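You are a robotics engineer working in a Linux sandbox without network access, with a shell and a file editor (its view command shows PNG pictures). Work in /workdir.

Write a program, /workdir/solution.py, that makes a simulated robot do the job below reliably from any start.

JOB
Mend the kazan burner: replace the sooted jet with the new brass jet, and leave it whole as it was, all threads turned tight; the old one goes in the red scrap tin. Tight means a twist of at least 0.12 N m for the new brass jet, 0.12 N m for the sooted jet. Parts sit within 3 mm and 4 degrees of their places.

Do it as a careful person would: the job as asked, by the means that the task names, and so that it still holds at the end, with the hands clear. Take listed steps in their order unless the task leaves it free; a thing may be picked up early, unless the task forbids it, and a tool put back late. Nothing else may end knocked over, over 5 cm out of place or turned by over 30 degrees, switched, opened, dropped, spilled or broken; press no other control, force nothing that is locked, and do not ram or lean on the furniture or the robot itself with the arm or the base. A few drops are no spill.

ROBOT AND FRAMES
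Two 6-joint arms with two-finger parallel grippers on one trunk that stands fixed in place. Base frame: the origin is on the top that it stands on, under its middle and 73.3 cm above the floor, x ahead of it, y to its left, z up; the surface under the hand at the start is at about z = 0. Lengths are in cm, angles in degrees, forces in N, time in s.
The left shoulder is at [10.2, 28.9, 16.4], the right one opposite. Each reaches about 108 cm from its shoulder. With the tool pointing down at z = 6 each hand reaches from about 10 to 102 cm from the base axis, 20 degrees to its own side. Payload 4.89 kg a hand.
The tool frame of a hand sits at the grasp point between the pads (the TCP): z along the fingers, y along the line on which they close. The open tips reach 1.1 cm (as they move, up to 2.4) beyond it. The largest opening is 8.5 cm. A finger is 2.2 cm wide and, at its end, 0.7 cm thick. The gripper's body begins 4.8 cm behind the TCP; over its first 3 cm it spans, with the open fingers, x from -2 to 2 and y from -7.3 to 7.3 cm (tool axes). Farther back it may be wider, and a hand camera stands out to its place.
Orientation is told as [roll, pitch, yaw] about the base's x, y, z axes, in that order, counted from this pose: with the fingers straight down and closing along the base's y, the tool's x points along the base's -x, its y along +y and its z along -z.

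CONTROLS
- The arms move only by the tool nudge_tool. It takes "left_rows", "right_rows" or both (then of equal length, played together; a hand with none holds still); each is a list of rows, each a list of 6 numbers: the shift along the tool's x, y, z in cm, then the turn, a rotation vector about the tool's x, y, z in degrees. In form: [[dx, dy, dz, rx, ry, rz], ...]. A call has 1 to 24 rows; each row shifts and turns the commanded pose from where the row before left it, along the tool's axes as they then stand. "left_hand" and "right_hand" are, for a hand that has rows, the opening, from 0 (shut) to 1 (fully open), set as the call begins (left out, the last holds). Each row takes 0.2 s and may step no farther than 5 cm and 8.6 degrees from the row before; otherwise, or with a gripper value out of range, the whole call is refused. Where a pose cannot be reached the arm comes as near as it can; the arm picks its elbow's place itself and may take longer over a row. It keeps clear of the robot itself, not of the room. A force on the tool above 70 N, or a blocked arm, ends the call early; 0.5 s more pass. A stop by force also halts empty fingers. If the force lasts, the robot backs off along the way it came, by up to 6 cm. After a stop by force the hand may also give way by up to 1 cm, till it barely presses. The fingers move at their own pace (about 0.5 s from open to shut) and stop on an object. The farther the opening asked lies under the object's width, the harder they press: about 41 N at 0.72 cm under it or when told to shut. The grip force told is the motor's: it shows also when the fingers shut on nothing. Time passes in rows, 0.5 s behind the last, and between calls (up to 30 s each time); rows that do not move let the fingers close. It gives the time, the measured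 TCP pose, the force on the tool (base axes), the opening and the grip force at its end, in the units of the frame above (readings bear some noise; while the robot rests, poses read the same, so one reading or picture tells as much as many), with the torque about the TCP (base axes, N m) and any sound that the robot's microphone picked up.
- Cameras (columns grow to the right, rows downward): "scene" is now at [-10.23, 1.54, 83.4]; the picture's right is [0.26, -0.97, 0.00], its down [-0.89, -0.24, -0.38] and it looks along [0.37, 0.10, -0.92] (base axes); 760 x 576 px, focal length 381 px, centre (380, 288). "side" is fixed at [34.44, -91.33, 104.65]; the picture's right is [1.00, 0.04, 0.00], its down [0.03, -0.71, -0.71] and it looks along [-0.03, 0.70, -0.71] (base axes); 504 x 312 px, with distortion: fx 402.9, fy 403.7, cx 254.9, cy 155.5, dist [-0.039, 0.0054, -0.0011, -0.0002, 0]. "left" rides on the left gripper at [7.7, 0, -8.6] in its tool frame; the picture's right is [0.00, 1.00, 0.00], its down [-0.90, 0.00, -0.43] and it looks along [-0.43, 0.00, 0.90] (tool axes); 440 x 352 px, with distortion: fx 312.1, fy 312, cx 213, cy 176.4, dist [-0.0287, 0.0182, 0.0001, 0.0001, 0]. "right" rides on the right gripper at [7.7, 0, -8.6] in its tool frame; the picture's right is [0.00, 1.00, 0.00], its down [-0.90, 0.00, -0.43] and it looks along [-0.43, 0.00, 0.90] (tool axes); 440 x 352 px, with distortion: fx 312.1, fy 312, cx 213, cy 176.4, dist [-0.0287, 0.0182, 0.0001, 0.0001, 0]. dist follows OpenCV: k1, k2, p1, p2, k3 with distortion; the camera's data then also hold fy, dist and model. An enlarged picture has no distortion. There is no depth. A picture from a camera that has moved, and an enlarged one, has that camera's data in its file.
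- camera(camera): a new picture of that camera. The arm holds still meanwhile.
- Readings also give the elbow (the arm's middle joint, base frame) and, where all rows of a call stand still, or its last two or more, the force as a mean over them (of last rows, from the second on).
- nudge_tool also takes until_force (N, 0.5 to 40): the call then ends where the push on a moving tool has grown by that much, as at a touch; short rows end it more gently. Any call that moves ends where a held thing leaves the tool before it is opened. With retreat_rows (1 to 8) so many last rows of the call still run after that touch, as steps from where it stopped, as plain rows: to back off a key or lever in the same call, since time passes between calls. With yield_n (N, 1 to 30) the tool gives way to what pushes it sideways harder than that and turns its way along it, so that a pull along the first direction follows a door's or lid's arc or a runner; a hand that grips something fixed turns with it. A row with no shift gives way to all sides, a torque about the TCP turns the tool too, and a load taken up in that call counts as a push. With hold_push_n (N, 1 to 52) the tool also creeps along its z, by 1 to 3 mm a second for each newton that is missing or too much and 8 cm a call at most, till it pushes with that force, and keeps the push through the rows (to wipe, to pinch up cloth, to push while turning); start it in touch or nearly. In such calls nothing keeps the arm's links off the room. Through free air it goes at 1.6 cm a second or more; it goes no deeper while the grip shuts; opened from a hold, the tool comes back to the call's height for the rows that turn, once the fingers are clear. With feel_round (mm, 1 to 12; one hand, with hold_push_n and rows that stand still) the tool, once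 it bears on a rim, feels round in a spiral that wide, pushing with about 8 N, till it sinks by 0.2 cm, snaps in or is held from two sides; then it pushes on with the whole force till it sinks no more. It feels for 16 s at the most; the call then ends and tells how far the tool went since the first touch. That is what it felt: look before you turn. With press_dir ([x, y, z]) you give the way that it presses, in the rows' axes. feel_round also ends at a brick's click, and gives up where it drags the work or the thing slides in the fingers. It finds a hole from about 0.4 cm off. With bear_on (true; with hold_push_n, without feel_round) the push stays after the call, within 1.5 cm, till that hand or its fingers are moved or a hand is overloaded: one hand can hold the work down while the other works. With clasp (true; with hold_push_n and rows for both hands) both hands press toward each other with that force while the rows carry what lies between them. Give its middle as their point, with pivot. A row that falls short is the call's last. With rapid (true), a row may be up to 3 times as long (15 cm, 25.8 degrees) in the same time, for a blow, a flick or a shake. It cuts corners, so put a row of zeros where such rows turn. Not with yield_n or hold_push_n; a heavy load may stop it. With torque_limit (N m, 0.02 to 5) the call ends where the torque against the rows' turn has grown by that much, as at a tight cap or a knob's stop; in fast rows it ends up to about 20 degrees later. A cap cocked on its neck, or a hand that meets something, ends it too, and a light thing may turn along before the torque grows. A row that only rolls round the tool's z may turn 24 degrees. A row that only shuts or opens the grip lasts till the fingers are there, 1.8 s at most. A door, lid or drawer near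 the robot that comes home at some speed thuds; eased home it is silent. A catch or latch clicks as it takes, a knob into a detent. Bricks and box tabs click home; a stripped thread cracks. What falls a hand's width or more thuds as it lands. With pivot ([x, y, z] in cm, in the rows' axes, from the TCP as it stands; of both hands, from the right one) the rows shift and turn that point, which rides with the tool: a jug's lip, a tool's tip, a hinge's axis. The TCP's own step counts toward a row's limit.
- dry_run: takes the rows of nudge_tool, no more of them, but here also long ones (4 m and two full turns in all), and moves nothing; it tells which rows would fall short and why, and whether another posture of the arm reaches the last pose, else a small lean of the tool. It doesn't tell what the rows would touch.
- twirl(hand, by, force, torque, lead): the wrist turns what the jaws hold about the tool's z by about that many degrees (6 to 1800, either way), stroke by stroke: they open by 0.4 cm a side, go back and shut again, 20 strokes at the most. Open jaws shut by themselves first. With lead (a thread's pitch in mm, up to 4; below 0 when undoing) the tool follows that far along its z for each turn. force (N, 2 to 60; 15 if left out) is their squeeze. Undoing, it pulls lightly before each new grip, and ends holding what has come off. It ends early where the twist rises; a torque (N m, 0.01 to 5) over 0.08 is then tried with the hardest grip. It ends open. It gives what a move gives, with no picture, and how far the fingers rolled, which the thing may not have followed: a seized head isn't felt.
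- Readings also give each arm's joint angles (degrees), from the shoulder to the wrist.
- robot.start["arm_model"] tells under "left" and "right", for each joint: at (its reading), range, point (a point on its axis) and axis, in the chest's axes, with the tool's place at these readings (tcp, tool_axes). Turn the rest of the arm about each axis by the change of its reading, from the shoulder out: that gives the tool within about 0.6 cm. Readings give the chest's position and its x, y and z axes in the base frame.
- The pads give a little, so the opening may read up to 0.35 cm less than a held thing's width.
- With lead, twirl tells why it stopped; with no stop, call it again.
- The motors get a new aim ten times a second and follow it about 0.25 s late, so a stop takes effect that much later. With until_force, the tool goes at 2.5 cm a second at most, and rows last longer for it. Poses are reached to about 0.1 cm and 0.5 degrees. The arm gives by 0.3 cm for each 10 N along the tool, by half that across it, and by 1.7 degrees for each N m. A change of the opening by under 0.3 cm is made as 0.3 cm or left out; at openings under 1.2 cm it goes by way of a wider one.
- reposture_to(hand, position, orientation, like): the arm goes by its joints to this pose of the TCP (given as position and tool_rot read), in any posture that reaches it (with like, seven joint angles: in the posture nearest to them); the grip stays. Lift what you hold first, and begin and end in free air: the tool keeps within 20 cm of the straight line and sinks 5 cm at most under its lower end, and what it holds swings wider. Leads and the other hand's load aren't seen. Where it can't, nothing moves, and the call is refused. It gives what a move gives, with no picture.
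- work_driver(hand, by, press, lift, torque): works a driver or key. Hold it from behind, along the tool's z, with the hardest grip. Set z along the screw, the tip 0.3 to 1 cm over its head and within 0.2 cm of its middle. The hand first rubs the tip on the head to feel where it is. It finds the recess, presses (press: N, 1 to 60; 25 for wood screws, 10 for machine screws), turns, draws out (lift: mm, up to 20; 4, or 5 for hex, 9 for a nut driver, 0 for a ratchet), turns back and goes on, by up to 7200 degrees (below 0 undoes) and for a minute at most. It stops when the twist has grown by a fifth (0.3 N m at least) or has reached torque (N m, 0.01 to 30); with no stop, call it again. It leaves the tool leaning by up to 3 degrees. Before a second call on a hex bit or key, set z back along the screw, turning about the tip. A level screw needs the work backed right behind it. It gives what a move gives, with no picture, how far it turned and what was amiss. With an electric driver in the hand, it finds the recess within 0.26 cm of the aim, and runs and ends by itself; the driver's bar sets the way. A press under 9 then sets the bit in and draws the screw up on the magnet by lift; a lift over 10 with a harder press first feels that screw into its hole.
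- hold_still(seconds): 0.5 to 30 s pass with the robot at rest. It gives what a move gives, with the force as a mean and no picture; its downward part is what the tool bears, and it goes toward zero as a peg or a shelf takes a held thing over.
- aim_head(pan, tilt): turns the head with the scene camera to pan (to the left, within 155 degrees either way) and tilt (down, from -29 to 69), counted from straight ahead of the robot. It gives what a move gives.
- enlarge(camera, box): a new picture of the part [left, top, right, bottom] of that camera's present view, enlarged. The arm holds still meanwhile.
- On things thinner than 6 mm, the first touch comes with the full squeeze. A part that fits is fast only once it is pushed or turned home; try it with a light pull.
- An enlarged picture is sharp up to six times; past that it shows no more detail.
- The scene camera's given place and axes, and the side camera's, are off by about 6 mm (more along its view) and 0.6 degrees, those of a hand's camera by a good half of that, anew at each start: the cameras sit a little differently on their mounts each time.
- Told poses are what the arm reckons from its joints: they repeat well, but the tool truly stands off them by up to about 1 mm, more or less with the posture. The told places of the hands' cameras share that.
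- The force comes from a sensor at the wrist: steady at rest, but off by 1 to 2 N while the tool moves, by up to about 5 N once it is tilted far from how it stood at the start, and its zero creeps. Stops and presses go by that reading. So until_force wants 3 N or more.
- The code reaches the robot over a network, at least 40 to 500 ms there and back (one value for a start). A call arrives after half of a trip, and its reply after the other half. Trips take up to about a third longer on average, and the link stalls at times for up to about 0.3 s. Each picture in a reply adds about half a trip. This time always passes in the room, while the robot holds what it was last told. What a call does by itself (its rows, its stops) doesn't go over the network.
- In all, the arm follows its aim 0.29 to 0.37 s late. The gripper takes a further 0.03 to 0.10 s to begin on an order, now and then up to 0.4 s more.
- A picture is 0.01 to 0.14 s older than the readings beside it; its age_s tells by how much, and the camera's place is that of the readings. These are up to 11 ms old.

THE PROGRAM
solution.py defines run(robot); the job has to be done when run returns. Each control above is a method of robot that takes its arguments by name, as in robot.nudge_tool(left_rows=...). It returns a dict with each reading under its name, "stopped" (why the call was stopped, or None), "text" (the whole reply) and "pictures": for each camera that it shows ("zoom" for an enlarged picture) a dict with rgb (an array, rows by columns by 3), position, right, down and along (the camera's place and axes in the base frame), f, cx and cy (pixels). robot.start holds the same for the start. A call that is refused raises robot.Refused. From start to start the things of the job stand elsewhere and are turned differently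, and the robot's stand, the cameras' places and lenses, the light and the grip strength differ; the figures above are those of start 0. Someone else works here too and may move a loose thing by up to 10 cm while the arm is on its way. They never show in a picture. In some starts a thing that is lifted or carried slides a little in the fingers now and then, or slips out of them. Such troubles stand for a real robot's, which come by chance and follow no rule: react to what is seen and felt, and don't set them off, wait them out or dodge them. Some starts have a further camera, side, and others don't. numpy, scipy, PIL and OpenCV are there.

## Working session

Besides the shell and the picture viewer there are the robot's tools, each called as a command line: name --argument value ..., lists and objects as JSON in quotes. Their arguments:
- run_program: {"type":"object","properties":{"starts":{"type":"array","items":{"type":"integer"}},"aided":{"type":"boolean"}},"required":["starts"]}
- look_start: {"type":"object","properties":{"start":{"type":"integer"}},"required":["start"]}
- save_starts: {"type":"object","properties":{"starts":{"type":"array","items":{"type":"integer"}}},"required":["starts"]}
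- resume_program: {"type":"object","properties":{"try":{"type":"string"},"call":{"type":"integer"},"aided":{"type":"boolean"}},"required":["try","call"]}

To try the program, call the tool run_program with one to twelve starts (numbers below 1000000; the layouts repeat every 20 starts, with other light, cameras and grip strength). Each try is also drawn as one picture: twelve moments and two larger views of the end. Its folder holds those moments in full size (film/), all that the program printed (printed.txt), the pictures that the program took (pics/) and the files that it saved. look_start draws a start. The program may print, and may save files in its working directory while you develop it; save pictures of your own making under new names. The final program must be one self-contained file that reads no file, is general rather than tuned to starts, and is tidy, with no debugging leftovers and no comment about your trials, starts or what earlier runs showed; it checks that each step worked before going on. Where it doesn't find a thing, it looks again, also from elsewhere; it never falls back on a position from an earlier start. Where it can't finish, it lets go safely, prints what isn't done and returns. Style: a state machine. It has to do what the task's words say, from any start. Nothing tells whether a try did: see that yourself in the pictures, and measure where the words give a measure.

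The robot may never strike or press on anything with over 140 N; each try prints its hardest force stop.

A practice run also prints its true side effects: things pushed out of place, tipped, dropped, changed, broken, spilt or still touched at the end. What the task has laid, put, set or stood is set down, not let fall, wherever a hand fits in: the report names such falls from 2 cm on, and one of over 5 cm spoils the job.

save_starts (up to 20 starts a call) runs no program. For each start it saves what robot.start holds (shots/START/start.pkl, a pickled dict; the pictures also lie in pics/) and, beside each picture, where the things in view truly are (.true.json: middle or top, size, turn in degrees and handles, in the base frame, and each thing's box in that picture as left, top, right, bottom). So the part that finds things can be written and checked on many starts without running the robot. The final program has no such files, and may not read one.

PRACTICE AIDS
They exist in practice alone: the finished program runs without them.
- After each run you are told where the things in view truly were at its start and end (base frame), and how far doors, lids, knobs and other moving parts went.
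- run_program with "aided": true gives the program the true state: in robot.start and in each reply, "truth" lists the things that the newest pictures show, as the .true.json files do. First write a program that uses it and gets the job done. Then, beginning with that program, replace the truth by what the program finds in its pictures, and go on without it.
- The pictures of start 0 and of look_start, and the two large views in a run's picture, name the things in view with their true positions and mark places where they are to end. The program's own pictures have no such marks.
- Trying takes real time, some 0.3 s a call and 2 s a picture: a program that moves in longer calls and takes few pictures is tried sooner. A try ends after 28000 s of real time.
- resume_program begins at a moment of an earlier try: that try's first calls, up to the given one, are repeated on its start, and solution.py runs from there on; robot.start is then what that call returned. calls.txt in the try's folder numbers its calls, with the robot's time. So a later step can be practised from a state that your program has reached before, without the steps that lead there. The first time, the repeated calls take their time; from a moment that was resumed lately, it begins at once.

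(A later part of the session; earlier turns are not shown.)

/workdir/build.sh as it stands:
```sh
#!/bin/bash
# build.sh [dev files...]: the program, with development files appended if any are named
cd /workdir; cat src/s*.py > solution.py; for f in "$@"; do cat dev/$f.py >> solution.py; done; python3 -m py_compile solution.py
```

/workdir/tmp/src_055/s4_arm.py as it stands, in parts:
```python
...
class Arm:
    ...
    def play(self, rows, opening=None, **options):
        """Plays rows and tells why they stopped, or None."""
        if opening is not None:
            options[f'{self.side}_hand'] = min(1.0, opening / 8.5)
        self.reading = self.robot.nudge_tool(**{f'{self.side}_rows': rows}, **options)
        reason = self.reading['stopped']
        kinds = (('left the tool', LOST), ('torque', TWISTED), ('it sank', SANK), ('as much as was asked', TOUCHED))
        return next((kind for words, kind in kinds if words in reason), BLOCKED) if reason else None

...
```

```bash
cd /workdir; for d in runs/057_start*; do echo "$(basename $d) plans $(grep -c ' plan ' $d/log.txt) lost $(grep -c 'stop lost' $d/log.txt) False $(grep -c 'False' $d/log.txt) blocked $(grep -c 'stop blocked' $d/log.txt) divert $(grep -c ' divert ' $d/log.txt) drag $(grep -c ' drag ' $d/log.txt) short $(grep -c '  short' $d/log.txt)"; done; grep -E " plan | drag |lost|False| grasp " runs/057_start127/log.txt | head -22 | sed 's/  */ /g' | cut -c1-130; ./build.sh; cmp solution.py tmp/solution_055.py && echo same; grep -n -i -E "truth|open\(|pickle|debug|trial|start [0-9]" solution.py; wc -l solution.py
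```

```text
057_start124 plans 12 lost 0 False 0 blocked 0 divert 0 drag 0 short 0
057_start125 plans 12 lost 0 False 0 blocked 0 divert 0 drag 0 short 0
057_start126 plans 15 lost 3 False 0 blocked 0 divert 0 drag 0 short 0
057_start127 plans 14 lost 0 False 0 blocked 0 divert 1 drag 0 short 0
057_start128 plans 12 lost 0 False 0 blocked 0 divert 0 drag 0 short 0
057_start129 plans 14 lost 0 False 0 blocked 0 divert 0 drag 0 short 0
057_start130 plans 12 lost 0 False 0 blocked 0 divert 0 drag 0 short 0
057_start131 plans 12 lost 0 False 0 blocked 0 divert 0 drag 0 short 0
057_start132 plans 11 lost 0 False 0 blocked 0 divert 0 drag 0 short 0
057_start133 plans 12 lost 1 False 0 blocked 0 divert 0 drag 0 short 0
057_start134 plans 13 lost 0 False 0 blocked 0 divert 0 drag 0 short 0
057_start136 plans 14 lost 2 False 0 blocked 0 divert 0 drag 0 short 0
 124 plan new brass jet the table cpu7.9 lean 110 pick (32.88 -21.12 2.91) l20.0 s-52 place (60.00 16.50 1.19) t90.0 y90 
 154 grasp new brass jet the table cpu0.4 w 2.40 z 2.95
 192 plan new brass jet the table cpu0.4 lean 45 pick (59.85 18.99 2.66) l45.0 s90 place (64.00 18.00 0.00) t0.0 y-30 
 208 grasp new brass jet the table cpu0.2 w 2.32 z 2.65
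 236 plan support ring the table cpu0.9 lean 0 pick (32.01 16.28 14.96) l0.0 s0 place (60.00 54.00 0.00) t0.0 y-90 
 254 grasp support ring the table cpu0.1 w 5.40 z 14.99
 302 plan flame cap the table cpu1.1 lean 0 pick (32.06 6.54 13.54) l0.0 s-0 place (36.00 60.00 0.00) t0.0 y-90 
 317 grasp flame cap the table cpu0.1 w 3.92 z 13.54
 357 plan flame ring the table cpu1.0 lean 0 pick (33.25 14.31 13.42) l0.0 s-15 place (54.00 8.00 0.00) t0.0 y-90 
 371 grasp flame ring the table cpu0.1 w 0.76 z 13.39
 401 plan burner head the table cpu1.0 lean 0 pick (32.10 13.44 10.21) l0.0 s-0 place (42.00 36.00 0.00) t0.0 y-90 
 417 grasp burner head the table cpu0.1 w 3.88 z 10.28
 856 plan sooted jet the tin cpu0.1 lean 0 pick (32.04 9.94 8.58) l0.3 s108 place (30.85 -10.50 0.40) t0.0 y-72 
 910 plan new brass jet its seat cpu0.9 lean 0 pick (64.04 17.92 2.78) l0.0 s0 place (32.03 9.94 4.60) t0.0 y-30 
 931 grasp new brass jet its seat cpu0.5 w 2.32 z 2.78
 967 plan new brass jet the table cpu0.6 lean 0 pick (31.95 9.73 9.59) l1.0 s-1 place (56.00 24.00 0.00) t0.0 y-31 
 1015 plan new brass jet its seat cpu1.3 lean 0 pick (56.03 23.98 2.78) l0.0 s-1 place (32.03 9.94 4.60) t0.0 y-30 
 1032 grasp new brass jet its seat cpu0.2 w 2.32 z 2.78
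 1209 plan burner head its seat cpu0.8 lean 0 pick (41.31 39.46 7.21) l0.0 s10 place (32.03 9.94 3.00) t0.0 y-90 
 1223 grasp burner head its seat cpu0.2 w 3.88 z 7.23
 1292 plan flame ring its seat cpu1.2 lean 0 pick (55.40 12.31 3.42) l0.0 s-15 place (32.03 9.94 10.00) t0.0 y-90 
 1308 grasp flame ring its seat cpu0.1 w 0.80 z 3.41
same
1821 solution.py
```

```bash
cd /workdir; awk '/ 417 grasp/,/1032 grasp/' runs/057_start127/log.txt | grep -v "seen\|locate" | sed 's/  */ /g' | cut -c1-170
```

```text
 417 grasp burner head the table cpu0.1 w 3.88 z 10.28
 430 carry burner head the table cpu4.4 w 3.84 z 10.53
 stop touched (41.98 39.63 7.69) l0.5 s0 w 3.84 F [-0.4 0.3 -1.9] Tz 0.05 
 438 set_down burner head the table cpu0.0 
 twirl {'by': -1800, 'lead': -1.25, 'force': 30, 'torque': 0.6} -> -840.0 (31.99 9.99 7.62) l0.7 s120 3.6
 stop touched (31.99 9.98 7.62) l0.7 s120 w 2.4 F [0.3 0.1 0.1] Tz 0.05 
 twirl {'by': -1800, 'lead': -1.25, 'force': 30, 'torque': 0.3} -> -598.0 (32.02 10.00 7.85) l0.8 s16 3.72
 stop touched (32.02 10.00 7.90) l0.8 s16 w 2.4 F [-0.7 0.8 0.2] Tz 0.03 
 twirl {'by': -1800, 'lead': -1.25, 'force': 30, 'torque': 0.3} -> the twist at the wrist rose to the torque asked fo -12.0 (32.02 9.99 7.90) l0.9 s40 3.64
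 stop touched (31.99 9.98 7.91) l1.0 s40 w 2.4 F [0.1 0. 0.4] Tz 0.06 
 twirl {'by': -1800, 'lead': -1.25, 'force': 30, 'torque': 0.6} -> -800.0 (32.00 9.99 8.11) l0.6 s117 3.52
 stop touched (32.00 9.99 8.15) l0.6 s117 w 2.32 F [0.5 0.1 0.5] Tz 0.03 
 747 loosen sooted jet loosen cpu0.6 
 twirl {'by': -1800, 'lead': -1.25, 'force': 30, 'torque': 0.6} -> it turns too hard, or the strokes slip, at about 0 -619.0 (32.03 9.94 7.56) l0.3 s108 3.52
 856 loosen sooted jet the tin cpu0.4 
 856 plan sooted jet the tin cpu0.1 lean 0 pick (32.04 9.94 8.58) l0.3 s108 place (30.85 -10.50 0.40) t0.0 y-72 
 871 carry sooted jet the tin cpu3.5 w 2.36 z 5.29
 stop touched (30.90 -10.54 3.03) l0.3 s17 w 2.36 F [0.1 0.6 1. ] Tz 0.05 
 877 set_down sooted jet the tin cpu0.0 
 910 plan new brass jet its seat cpu0.9 lean 0 pick (64.04 17.92 2.78) l0.0 s0 place (32.03 9.94 4.60) t0.0 y-30 
 931 grasp new brass jet its seat cpu0.5 w 2.32 z 2.78
 945 carry new brass jet its seat cpu4.1 w 2.32 z 10.24
 stop touched (32.07 10.00 7.74) l0.1 s-0 w 2.32 F [-0.1 -0.4 1.1] Tz 0.06 
 stop None (32.02 9.93 7.75) l1.0 s-1 w 2.32 F [3.9 6.5 3.6] Tz 0.05 
 966 set_down new brass jet its seat cpu0.0 
 967 divert new brass jet the table cpu0.0 
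 967 plan new brass jet the table cpu0.6 lean 0 pick (31.95 9.73 9.59) l1.0 s-1 place (56.00 24.00 0.00) t0.0 y-31 
 980 carry new brass jet the table cpu3.4 w 2.32 z 4.75
 stop touched (56.04 24.03 2.78) l0.3 s-1 w 2.32 F [ 0.1 -0.3 1.9] Tz 0.04 
 986 set_down new brass jet the table cpu0.0 
 1015 plan new brass jet its seat cpu1.3 lean 0 pick (56.03 23.98 2.78) l0.0 s-1 place (32.03 9.94 4.60) t0.0 y-30 
 1032 grasp new brass jet its seat cpu0.2 w 2.32 z 2.78
```

run_program --starts '[200,201,202,203,204,205,206,207,208,209]'

```text
start 200: the program ran to its end; ended at 1063 s after 490 calls; force stops 0; side effects: none; picture: runs/058_start200/film.png
truly, at the start (base frame, cm): burner head middle [37.0, 15.0, 6.9], turned -90.0 degrees; brass flame ring middle [37.0, 15.0, 10.9], turned -90.0 degrees; flame cap middle [37.0, 15.0, 11.8], turned -90.0 degrees; kazan support ring middle [37.0, 15.0, 13.5], turned -90.0 degrees; new brass jet middle [20.9, -0.3, 1.2], turned 26.0 degrees; gorelka scrap top [28.2, -11.5, 0.4], turned 38.0 degrees; leaflet middle [52.6, -19.4, 13.3], turned -106.0 degrees; red scrap tin middle [28.2, -11.5, 1.3], turned 38.0 degrees
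truly, at the end (base frame, cm): burner head middle [37.0, 15.0, 6.9], turned -89.0 degrees; brass flame ring middle [37.0, 15.0, 10.9], turned -91.0 degrees; flame cap middle [37.1, 15.1, 11.8], turned -90.0 degrees; kazan support ring middle [37.0, 14.9, 13.5], turned -90.0 degrees; new brass jet middle [37.0, 15.0, 6.1], turned 165.0 degrees; sooted jet middle [28.3, -11.6, 1.9], turned 11.0 degrees; gorelka scrap top [28.2, -11.5, 0.4], turned 38.0 degrees; red scrap tin middle [28.2, -11.5, 1.3], turned 38.0 degrees; leaflet middle [52.6, -19.4, 13.3], turned -106.0 degrees
The burner is whole again with the new jet tight, and the old jet is in the tin.

start 201: the program ran to its end; ended at 1389 s after 575 calls; force stops 0; side effects: none; picture: runs/058_start201/film.png
truly, at the start (base frame, cm): burner head middle [37.0, 15.0, 6.9], turned -90.0 degrees; brass flame ring middle [37.0, 15.0, 10.9], turned -90.0 degrees; flame cap middle [37.0, 15.0, 11.8], turned -90.0 degrees; kazan support ring middle [37.0, 15.0, 13.5], turned -90.0 degrees; new brass jet middle [25.0, 0.0, 1.2], turned -105.0 degrees; sooted jet middle [37.0, 15.0, 6.1], turned -90.0 degrees; gorelka scrap top [29.0, -15.0, 0.4], turned -90.0 degrees; leaflet middle [60.0, -19.2, 13.3], turned -84.0 degrees; red scrap tin middle [29.0, -15.0, 1.3], turned -90.0 degrees
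truly, at the end (base frame, cm): burner head middle [37.0, 15.0, 6.9], turned 90.0 degrees; brass flame ring middle [37.0, 15.0, 10.9], turned -91.0 degrees; flame cap middle [37.0, 15.1, 11.8], turned -90.0 degrees; kazan support ring middle [37.1, 14.9, 13.5], turned -90.0 degrees; new brass jet middle [37.0, 15.0, 6.1], turned 137.0 degrees; sooted jet middle [28.9, -14.6, 1.6], turned -90.0 degrees; gorelka scrap top [29.0, -15.0, 0.4], turned -90.0 degrees; red scrap tin middle [29.0, -15.0, 1.3], turned -90.0 degrees; leaflet middle [60.0, -19.2, 13.3], turned -84.0 degrees
The burner is whole again with the new jet tight, and the old jet is in the tin.

start 202: the program ran to its end; ended at 1102 s after 455 calls; force stops 0; side effects: none; picture: runs/058_start202/film.png
truly, at the start (base frame, cm): burner head middle [37.0, 15.0, 6.9], turned -90.0 degrees; brass flame ring middle [37.0, 15.0, 10.9], turned -90.0 degrees; flame cap middle [37.0, 15.0, 11.8], turned -90.0 degrees; kazan support ring middle [37.0, 15.0, 13.5], turned -90.0 degrees; new brass jet middle [27.5, -3.7, 1.2], turned 153.0 degrees; gorelka scrap top [29.0, -15.0, 0.4], turned -90.0 degrees; leaflet middle [65.1, 1.1, 13.3], turned -93.0 degrees; red scrap tin middle [29.0, -15.0, 1.3], turned -90.0 degrees
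truly, at the end (base frame, cm): burner head middle [37.0, 15.0, 6.9], turned -91.0 degrees; brass flame ring middle [36.9, 15.0, 10.9], turned -87.0 degrees; flame cap middle [37.0, 14.9, 11.8], turned -91.0 degrees; kazan support ring middle [36.9, 15.0, 13.5], turned -90.0 degrees; new brass jet middle [37.0, 15.0, 6.1], turned -55.0 degrees; sooted jet middle [29.0, -15.0, 1.9], turned -129.0 degrees; gorelka scrap top [29.0, -15.0, 0.4], turned -90.0 degrees; red scrap tin middle [29.0, -15.0, 1.3], turned -90.0 degrees
The burner is whole again with the new jet tight, and the old jet is in the tin.

start 203: the program ran to its end; ended at 1040 s after 472 calls; force stops 0; side effects: none; picture: runs/058_start203/film.png
truly, at the start (base frame, cm): burner head middle [37.0, 5.0, 6.9], turned -90.0 degrees; brass flame ring middle [37.0, 5.0, 10.9], turned -90.0 degrees; flame cap middle [37.0, 5.0, 11.8], turned -90.0 degrees; kazan support ring middle [37.0, 5.0, 13.5], turned -90.0 degrees; new brass jet middle [24.5, -27.3, 1.2], turned -119.0 degrees; sooted jet middle [37.0, 5.0, 6.1], turned -90.0 degrees; gorelka scrap top [20.4, -3.8, 0.4], turned 74.0 degrees; leaflet middle [62.7, -10.7, 13.3], turned -99.0 degrees
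truly, at the end (base frame, cm): burner head middle [37.0, 5.1, 6.9], turned -91.0 degrees; brass flame ring middle [36.9, 5.1, 10.9], turned -90.0 degrees; flame cap middle [36.9, 5.2, 11.8], turned -90.0 degrees; kazan support ring middle [37.0, 5.0, 13.5], turned -90.0 degrees; new brass jet middle [37.0, 5.0, 6.1], turned -166.0 degrees; sooted jet middle [20.3, -3.8, 1.9], turned 90.0 degrees; gorelka scrap top [20.4, -3.8, 0.4], turned 74.0 degrees; red scrap tin middle [20.4, -3.8, 1.3], turned 74.0 degrees
The burner is whole again with the new jet tight, and the old jet is in the tin.

start 204: the program ran to its end; ended at 1243 s after 470 calls; force stops 0; side effects: none; picture: runs/058_start204/film.png
truly, at the start (base frame, cm): burner head middle [37.0, 5.0, 6.9], turned -90.0 degrees; brass flame ring middle [37.0, 5.0, 10.9], turned -90.0 degrees; flame cap middle [37.0, 5.0, 11.8], turned -90.0 degrees; kazan support ring middle [37.0, 5.0, 13.5], turned -90.0 degrees; new brass jet middle [39.5, -9.8, 1.2], turned 104.0 degrees; sooted jet middle [37.0, 5.0, 6.1], turned -90.0 degrees; gorelka scrap top [20.4, -7.9, 0.4], turned -86.0 degrees; leaflet middle [63.5, -15.4, 13.3], turned -97.0 degrees
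truly, at the end (base frame, cm): burner head middle [37.0, 5.0, 6.9], turned -90.0 degrees; brass flame ring middle [37.1, 5.0, 10.9], turned -92.0 degrees; flame cap middle [37.0, 4.9, 11.8], turned -93.0 degrees; kazan support ring middle [37.0, 4.9, 13.5], turned -90.0 degrees; new brass jet middle [37.0, 5.0, 6.1], turned -136.0 degrees; sooted jet middle [20.5, -8.0, 1.9], turned -61.0 degrees; gorelka scrap top [20.4, -7.9, 0.4], turned -86.0 degrees; red scrap tin middle [20.4, -7.9, 1.3], turned -86.0 degrees
The burner is whole again with the new jet tight, and the old jet is in the tin.

start 205: the program ran to its end; ended at 1321 s after 3215 calls; force stops 0; side effects: none; picture: runs/058_start205/film.png
truly, at the start (base frame, cm): burner head middle [37.0, 15.0, 6.9], turned -90.0 degrees; brass flame ring middle [37.0, 15.0, 10.9], turned -90.0 degrees; flame cap middle [37.0, 15.0, 11.8], turned -90.0 degrees; kazan support ring middle [37.0, 15.0, 13.5], turned -90.0 degrees; new brass jet middle [13.4, 4.7, 1.2], turned 82.0 degrees; gorelka scrap top [30.4, -10.1, 0.4], turned 175.0 degrees; leaflet middle [64.3, -15.6, 13.3], turned -85.0 degrees; red scrap tin middle [30.4, -10.1, 1.3], turned 175.0 degrees
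truly, at the end (base frame, cm): burner head middle [60.0, 32.1, 3.9], turned -90.0 degrees; brass flame ring middle [42.0, 46.1, 0.9], turned -89.0 degrees; flame cap middle [43.2, -16.5, 0.7], turned 91.0 degrees; kazan support ring middle [63.9, 57.9, 1.7], turned -90.0 degrees; new brass jet middle [34.0, 66.1, 1.5], turned -48.0 degrees; sooted jet middle [37.0, 15.0, 6.1], turned -90.0 degrees; gorelka scrap top [30.4, -10.1, 0.4], turned 175.0 degrees; red scrap tin middle [30.4, -10.1, 1.3], turned 175.0 degrees; leaflet middle [64.3, -15.6, 13.3], turned -85.0 degrees
Stopped (flame cap: no success with "search"). Not done: the new jet is not tight on the burner; the old jet is not in the tin; the burner head is not in its place; the flame ring is not in its place; the flame cap is not in its place; the support ring is not in its place.

start 206: the program ran to its end; ended at 1101 s after 536 calls; force stops 0; side effects: none; picture: runs/058_start206/film.png
truly, at the start (base frame, cm): burner head middle [32.0, 10.0, 6.9], turned -90.0 degrees; brass flame ring middle [32.0, 10.0, 10.9], turned -90.0 degrees; flame cap middle [32.0, 10.0, 11.8], turned -90.0 degrees; kazan support ring middle [32.0, 10.0, 13.5], turned -90.0 degrees; new brass jet middle [30.3, -8.5, 1.2], turned 135.0 degrees; gorelka scrap top [16.0, -14.0, 0.4], turned -15.0 degrees; leaflet middle [59.1, -21.8, 13.3], turned -88.0 degrees
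truly, at the end (base frame, cm): burner head middle [32.0, 10.0, 6.9], turned -91.0 degrees; brass flame ring middle [32.0, 10.0, 10.9], turned -89.0 degrees; flame cap middle [32.1, 9.9, 11.8], turned -90.0 degrees; kazan support ring middle [32.0, 10.0, 13.5], turned 0.0 degrees; new brass jet middle [32.0, 10.0, 6.1], turned -99.0 degrees; sooted jet middle [16.0, -14.0, 1.6], turned 30.0 degrees; gorelka scrap top [16.0, -14.0, 0.4], turned -15.0 degrees; red scrap tin middle [16.0, -14.0, 1.3], turned -15.0 degrees
The burner is whole again with the new jet tight, and the old jet is in the tin.

start 207: the program ran to its end; ended at 1281 s after 477 calls; force stops 0; side effects: none; picture: runs/058_start207/film.png
truly, at the start (base frame, cm): burner head middle [32.0, 10.0, 6.9], turned -90.0 degrees; brass flame ring middle [32.0, 10.0, 10.9], turned -90.0 degrees; flame cap middle [32.0, 10.0, 11.8], turned -90.0 degrees; kazan support ring middle [32.0, 10.0, 13.5], turned -90.0 degrees; new brass jet middle [33.5, -21.9, 1.2], turned -52.0 degrees; gorelka scrap top [30.7, -10.4, 0.4], turned -97.0 degrees; leaflet middle [48.8, -22.5, 13.3], turned -87.0 degrees; red scrap tin middle [30.7, -10.4, 1.3], turned -97.0 degrees
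truly, at the end (base frame, cm): burner head middle [32.0, 10.0, 6.9], turned -93.0 degrees; brass flame ring middle [32.0, 9.9, 10.9], turned -89.0 degrees; flame cap middle [31.9, 9.9, 11.8], turned -90.0 degrees; kazan support ring middle [31.9, 9.9, 13.5], turned -90.0 degrees; new brass jet middle [32.0, 10.0, 6.1], turned 136.0 degrees; sooted jet middle [30.8, -10.5, 1.9], turned 119.0 degrees; gorelka scrap top [30.7, -10.4, 0.4], turned -97.0 degrees; red scrap tin middle [30.7, -10.4, 1.3], turned -97.0 degrees; leaflet middle [48.8, -22.5, 13.3], turned -87.0 degrees
The burner is whole again with the new jet tight, and the old jet is in the tin.

start 208: the program ran to its end; ended at 1438 s after 521 calls; force stops 0; side effects: none; picture: runs/058_start208/film.png
truly, at the start (base frame, cm): burner head middle [37.0, 15.0, 6.9], turned -90.0 degrees; brass flame ring middle [37.0, 15.0, 10.9], turned -90.0 degrees; flame cap middle [37.0, 15.0, 11.8], turned -90.0 degrees; kazan support ring middle [37.0, 15.0, 13.5], turned -90.0 degrees; new brass jet middle [23.5, 10.2, 1.2], turned -19.0 degrees; gorelka scrap top [29.0, -15.0, 0.4], turned -90.0 degrees; leaflet middle [65.4, -3.5, 13.3], turned -90.0 degrees; red scrap tin middle [29.0, -15.0, 1.3], turned -90.0 degrees
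truly, at the end (base frame, cm): burner head middle [37.0, 15.0, 6.9], turned -90.0 degrees; brass flame ring middle [37.0, 14.9, 10.9], turned -90.0 degrees; flame cap middle [37.0, 14.9, 11.8], turned -91.0 degrees; kazan support ring middle [37.0, 14.9, 13.5], turned -90.0 degrees; sooted jet middle [29.0, -15.1, 1.9], turned 39.0 degrees; gorelka scrap top [29.0, -15.0, 0.4], turned -90.0 degrees; red scrap tin middle [29.0, -15.0, 1.3], turned -90.0 degrees
The burner is whole again with the new jet tight, and the old jet is in the tin.

start 209: the program ran to its end; ended at 1167 s after 504 calls; force stops 0; side effects: none; picture: runs/058_start209/film.png
truly, at the start (base frame, cm): burner head middle [32.0, 10.0, 6.9], turned -90.0 degrees; brass flame ring middle [32.0, 10.0, 10.9], turned -90.0 degrees; flame cap middle [32.0, 10.0, 11.8], turned -90.0 degrees; kazan support ring middle [32.0, 10.0, 13.5], turned -90.0 degrees; new brass jet middle [9.5, -3.6, 1.2], turned 35.0 degrees; gorelka scrap top [22.2, -9.8, 0.4], turned 55.0 degrees; leaflet middle [56.6, -15.7, 13.3], turned -86.0 degrees; red scrap tin middle [22.2, -9.8, 1.3], turned 55.0 degrees
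truly, at the end (base frame, cm): burner head middle [31.9, 10.0, 6.9], turned -89.0 degrees; brass flame ring middle [32.0, 9.9, 10.9], turned -89.0 degrees; flame cap middle [32.1, 9.9, 11.8], turned -91.0 degrees; kazan support ring middle [32.0, 9.9, 13.5], turned -90.0 degrees; new brass jet middle [32.0, 10.0, 6.1], turned -141.0 degrees; sooted jet middle [22.3, -9.7, 1.9], turned -177.0 degrees; gorelka scrap top [22.2, -9.8, 0.4], turned 55.0 degrees; red scrap tin middle [22.2, -9.8, 1.3], turned 55.0 degrees; leaflet middle [56.6, -15.7, 13.3], turned -86.0 degrees
The burner is whole again with the new jet tight, and the old jet is in the tin.
```

```bash
cd /workdir; awk '{k=$4; if(k!=p){ if(p!="") printf "%s:%s x%d@%s; ", f, p, n, t; n=0; f=$1; t=$2}; n++; p=k} END{print p,n}' runs/058_start205/calls.txt | tr ';' '\n' | awk -F'[:@x ]+' '{print}' | tail -n +130 | head -90 | sed 's/nudge_tool/N/;s/dry_run/D/;s/enlarge/E/' | tr '\n' ';'; echo; ls runs/058_start205/pics/*zoom.png | sed 's/.*\///;s/_zoom.png//' | sort -n | tr '\n' ' '
```

```text
 250:D x4@467.3; 254:N x5@471.6; 259:D x1@481.7; 260:N x6@487.2; 266:D x1@496.2; 267:N x2@500.0; 269:E x1@501.3; 270:D x1@501.6; 271:N x3@507.4; 274:E x1@509.7; 275:D x3@515.8; 278:N x5@522.4; 283:D x1@529.3; 284:N x5@531.7; 289:D x1@539.3; 290:N x2@542.3; 292:E x1@543.6; 293:D x1@544.6; 294:N x3@550.3; 297:E x1@552.6; 298:D x2@560.0; 300:N x5@566.2; 305:D x1@579.4; 306:N x6@585.0; 312:D x2902@600.0; N 2;
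007 012 024 029 034 039 044 049 055 060 066 071 075 080 085 133 138 159 164 185 189 205 209 214 219 225 229 233 238 242 262 266 286 290 312 317 336 341 
```

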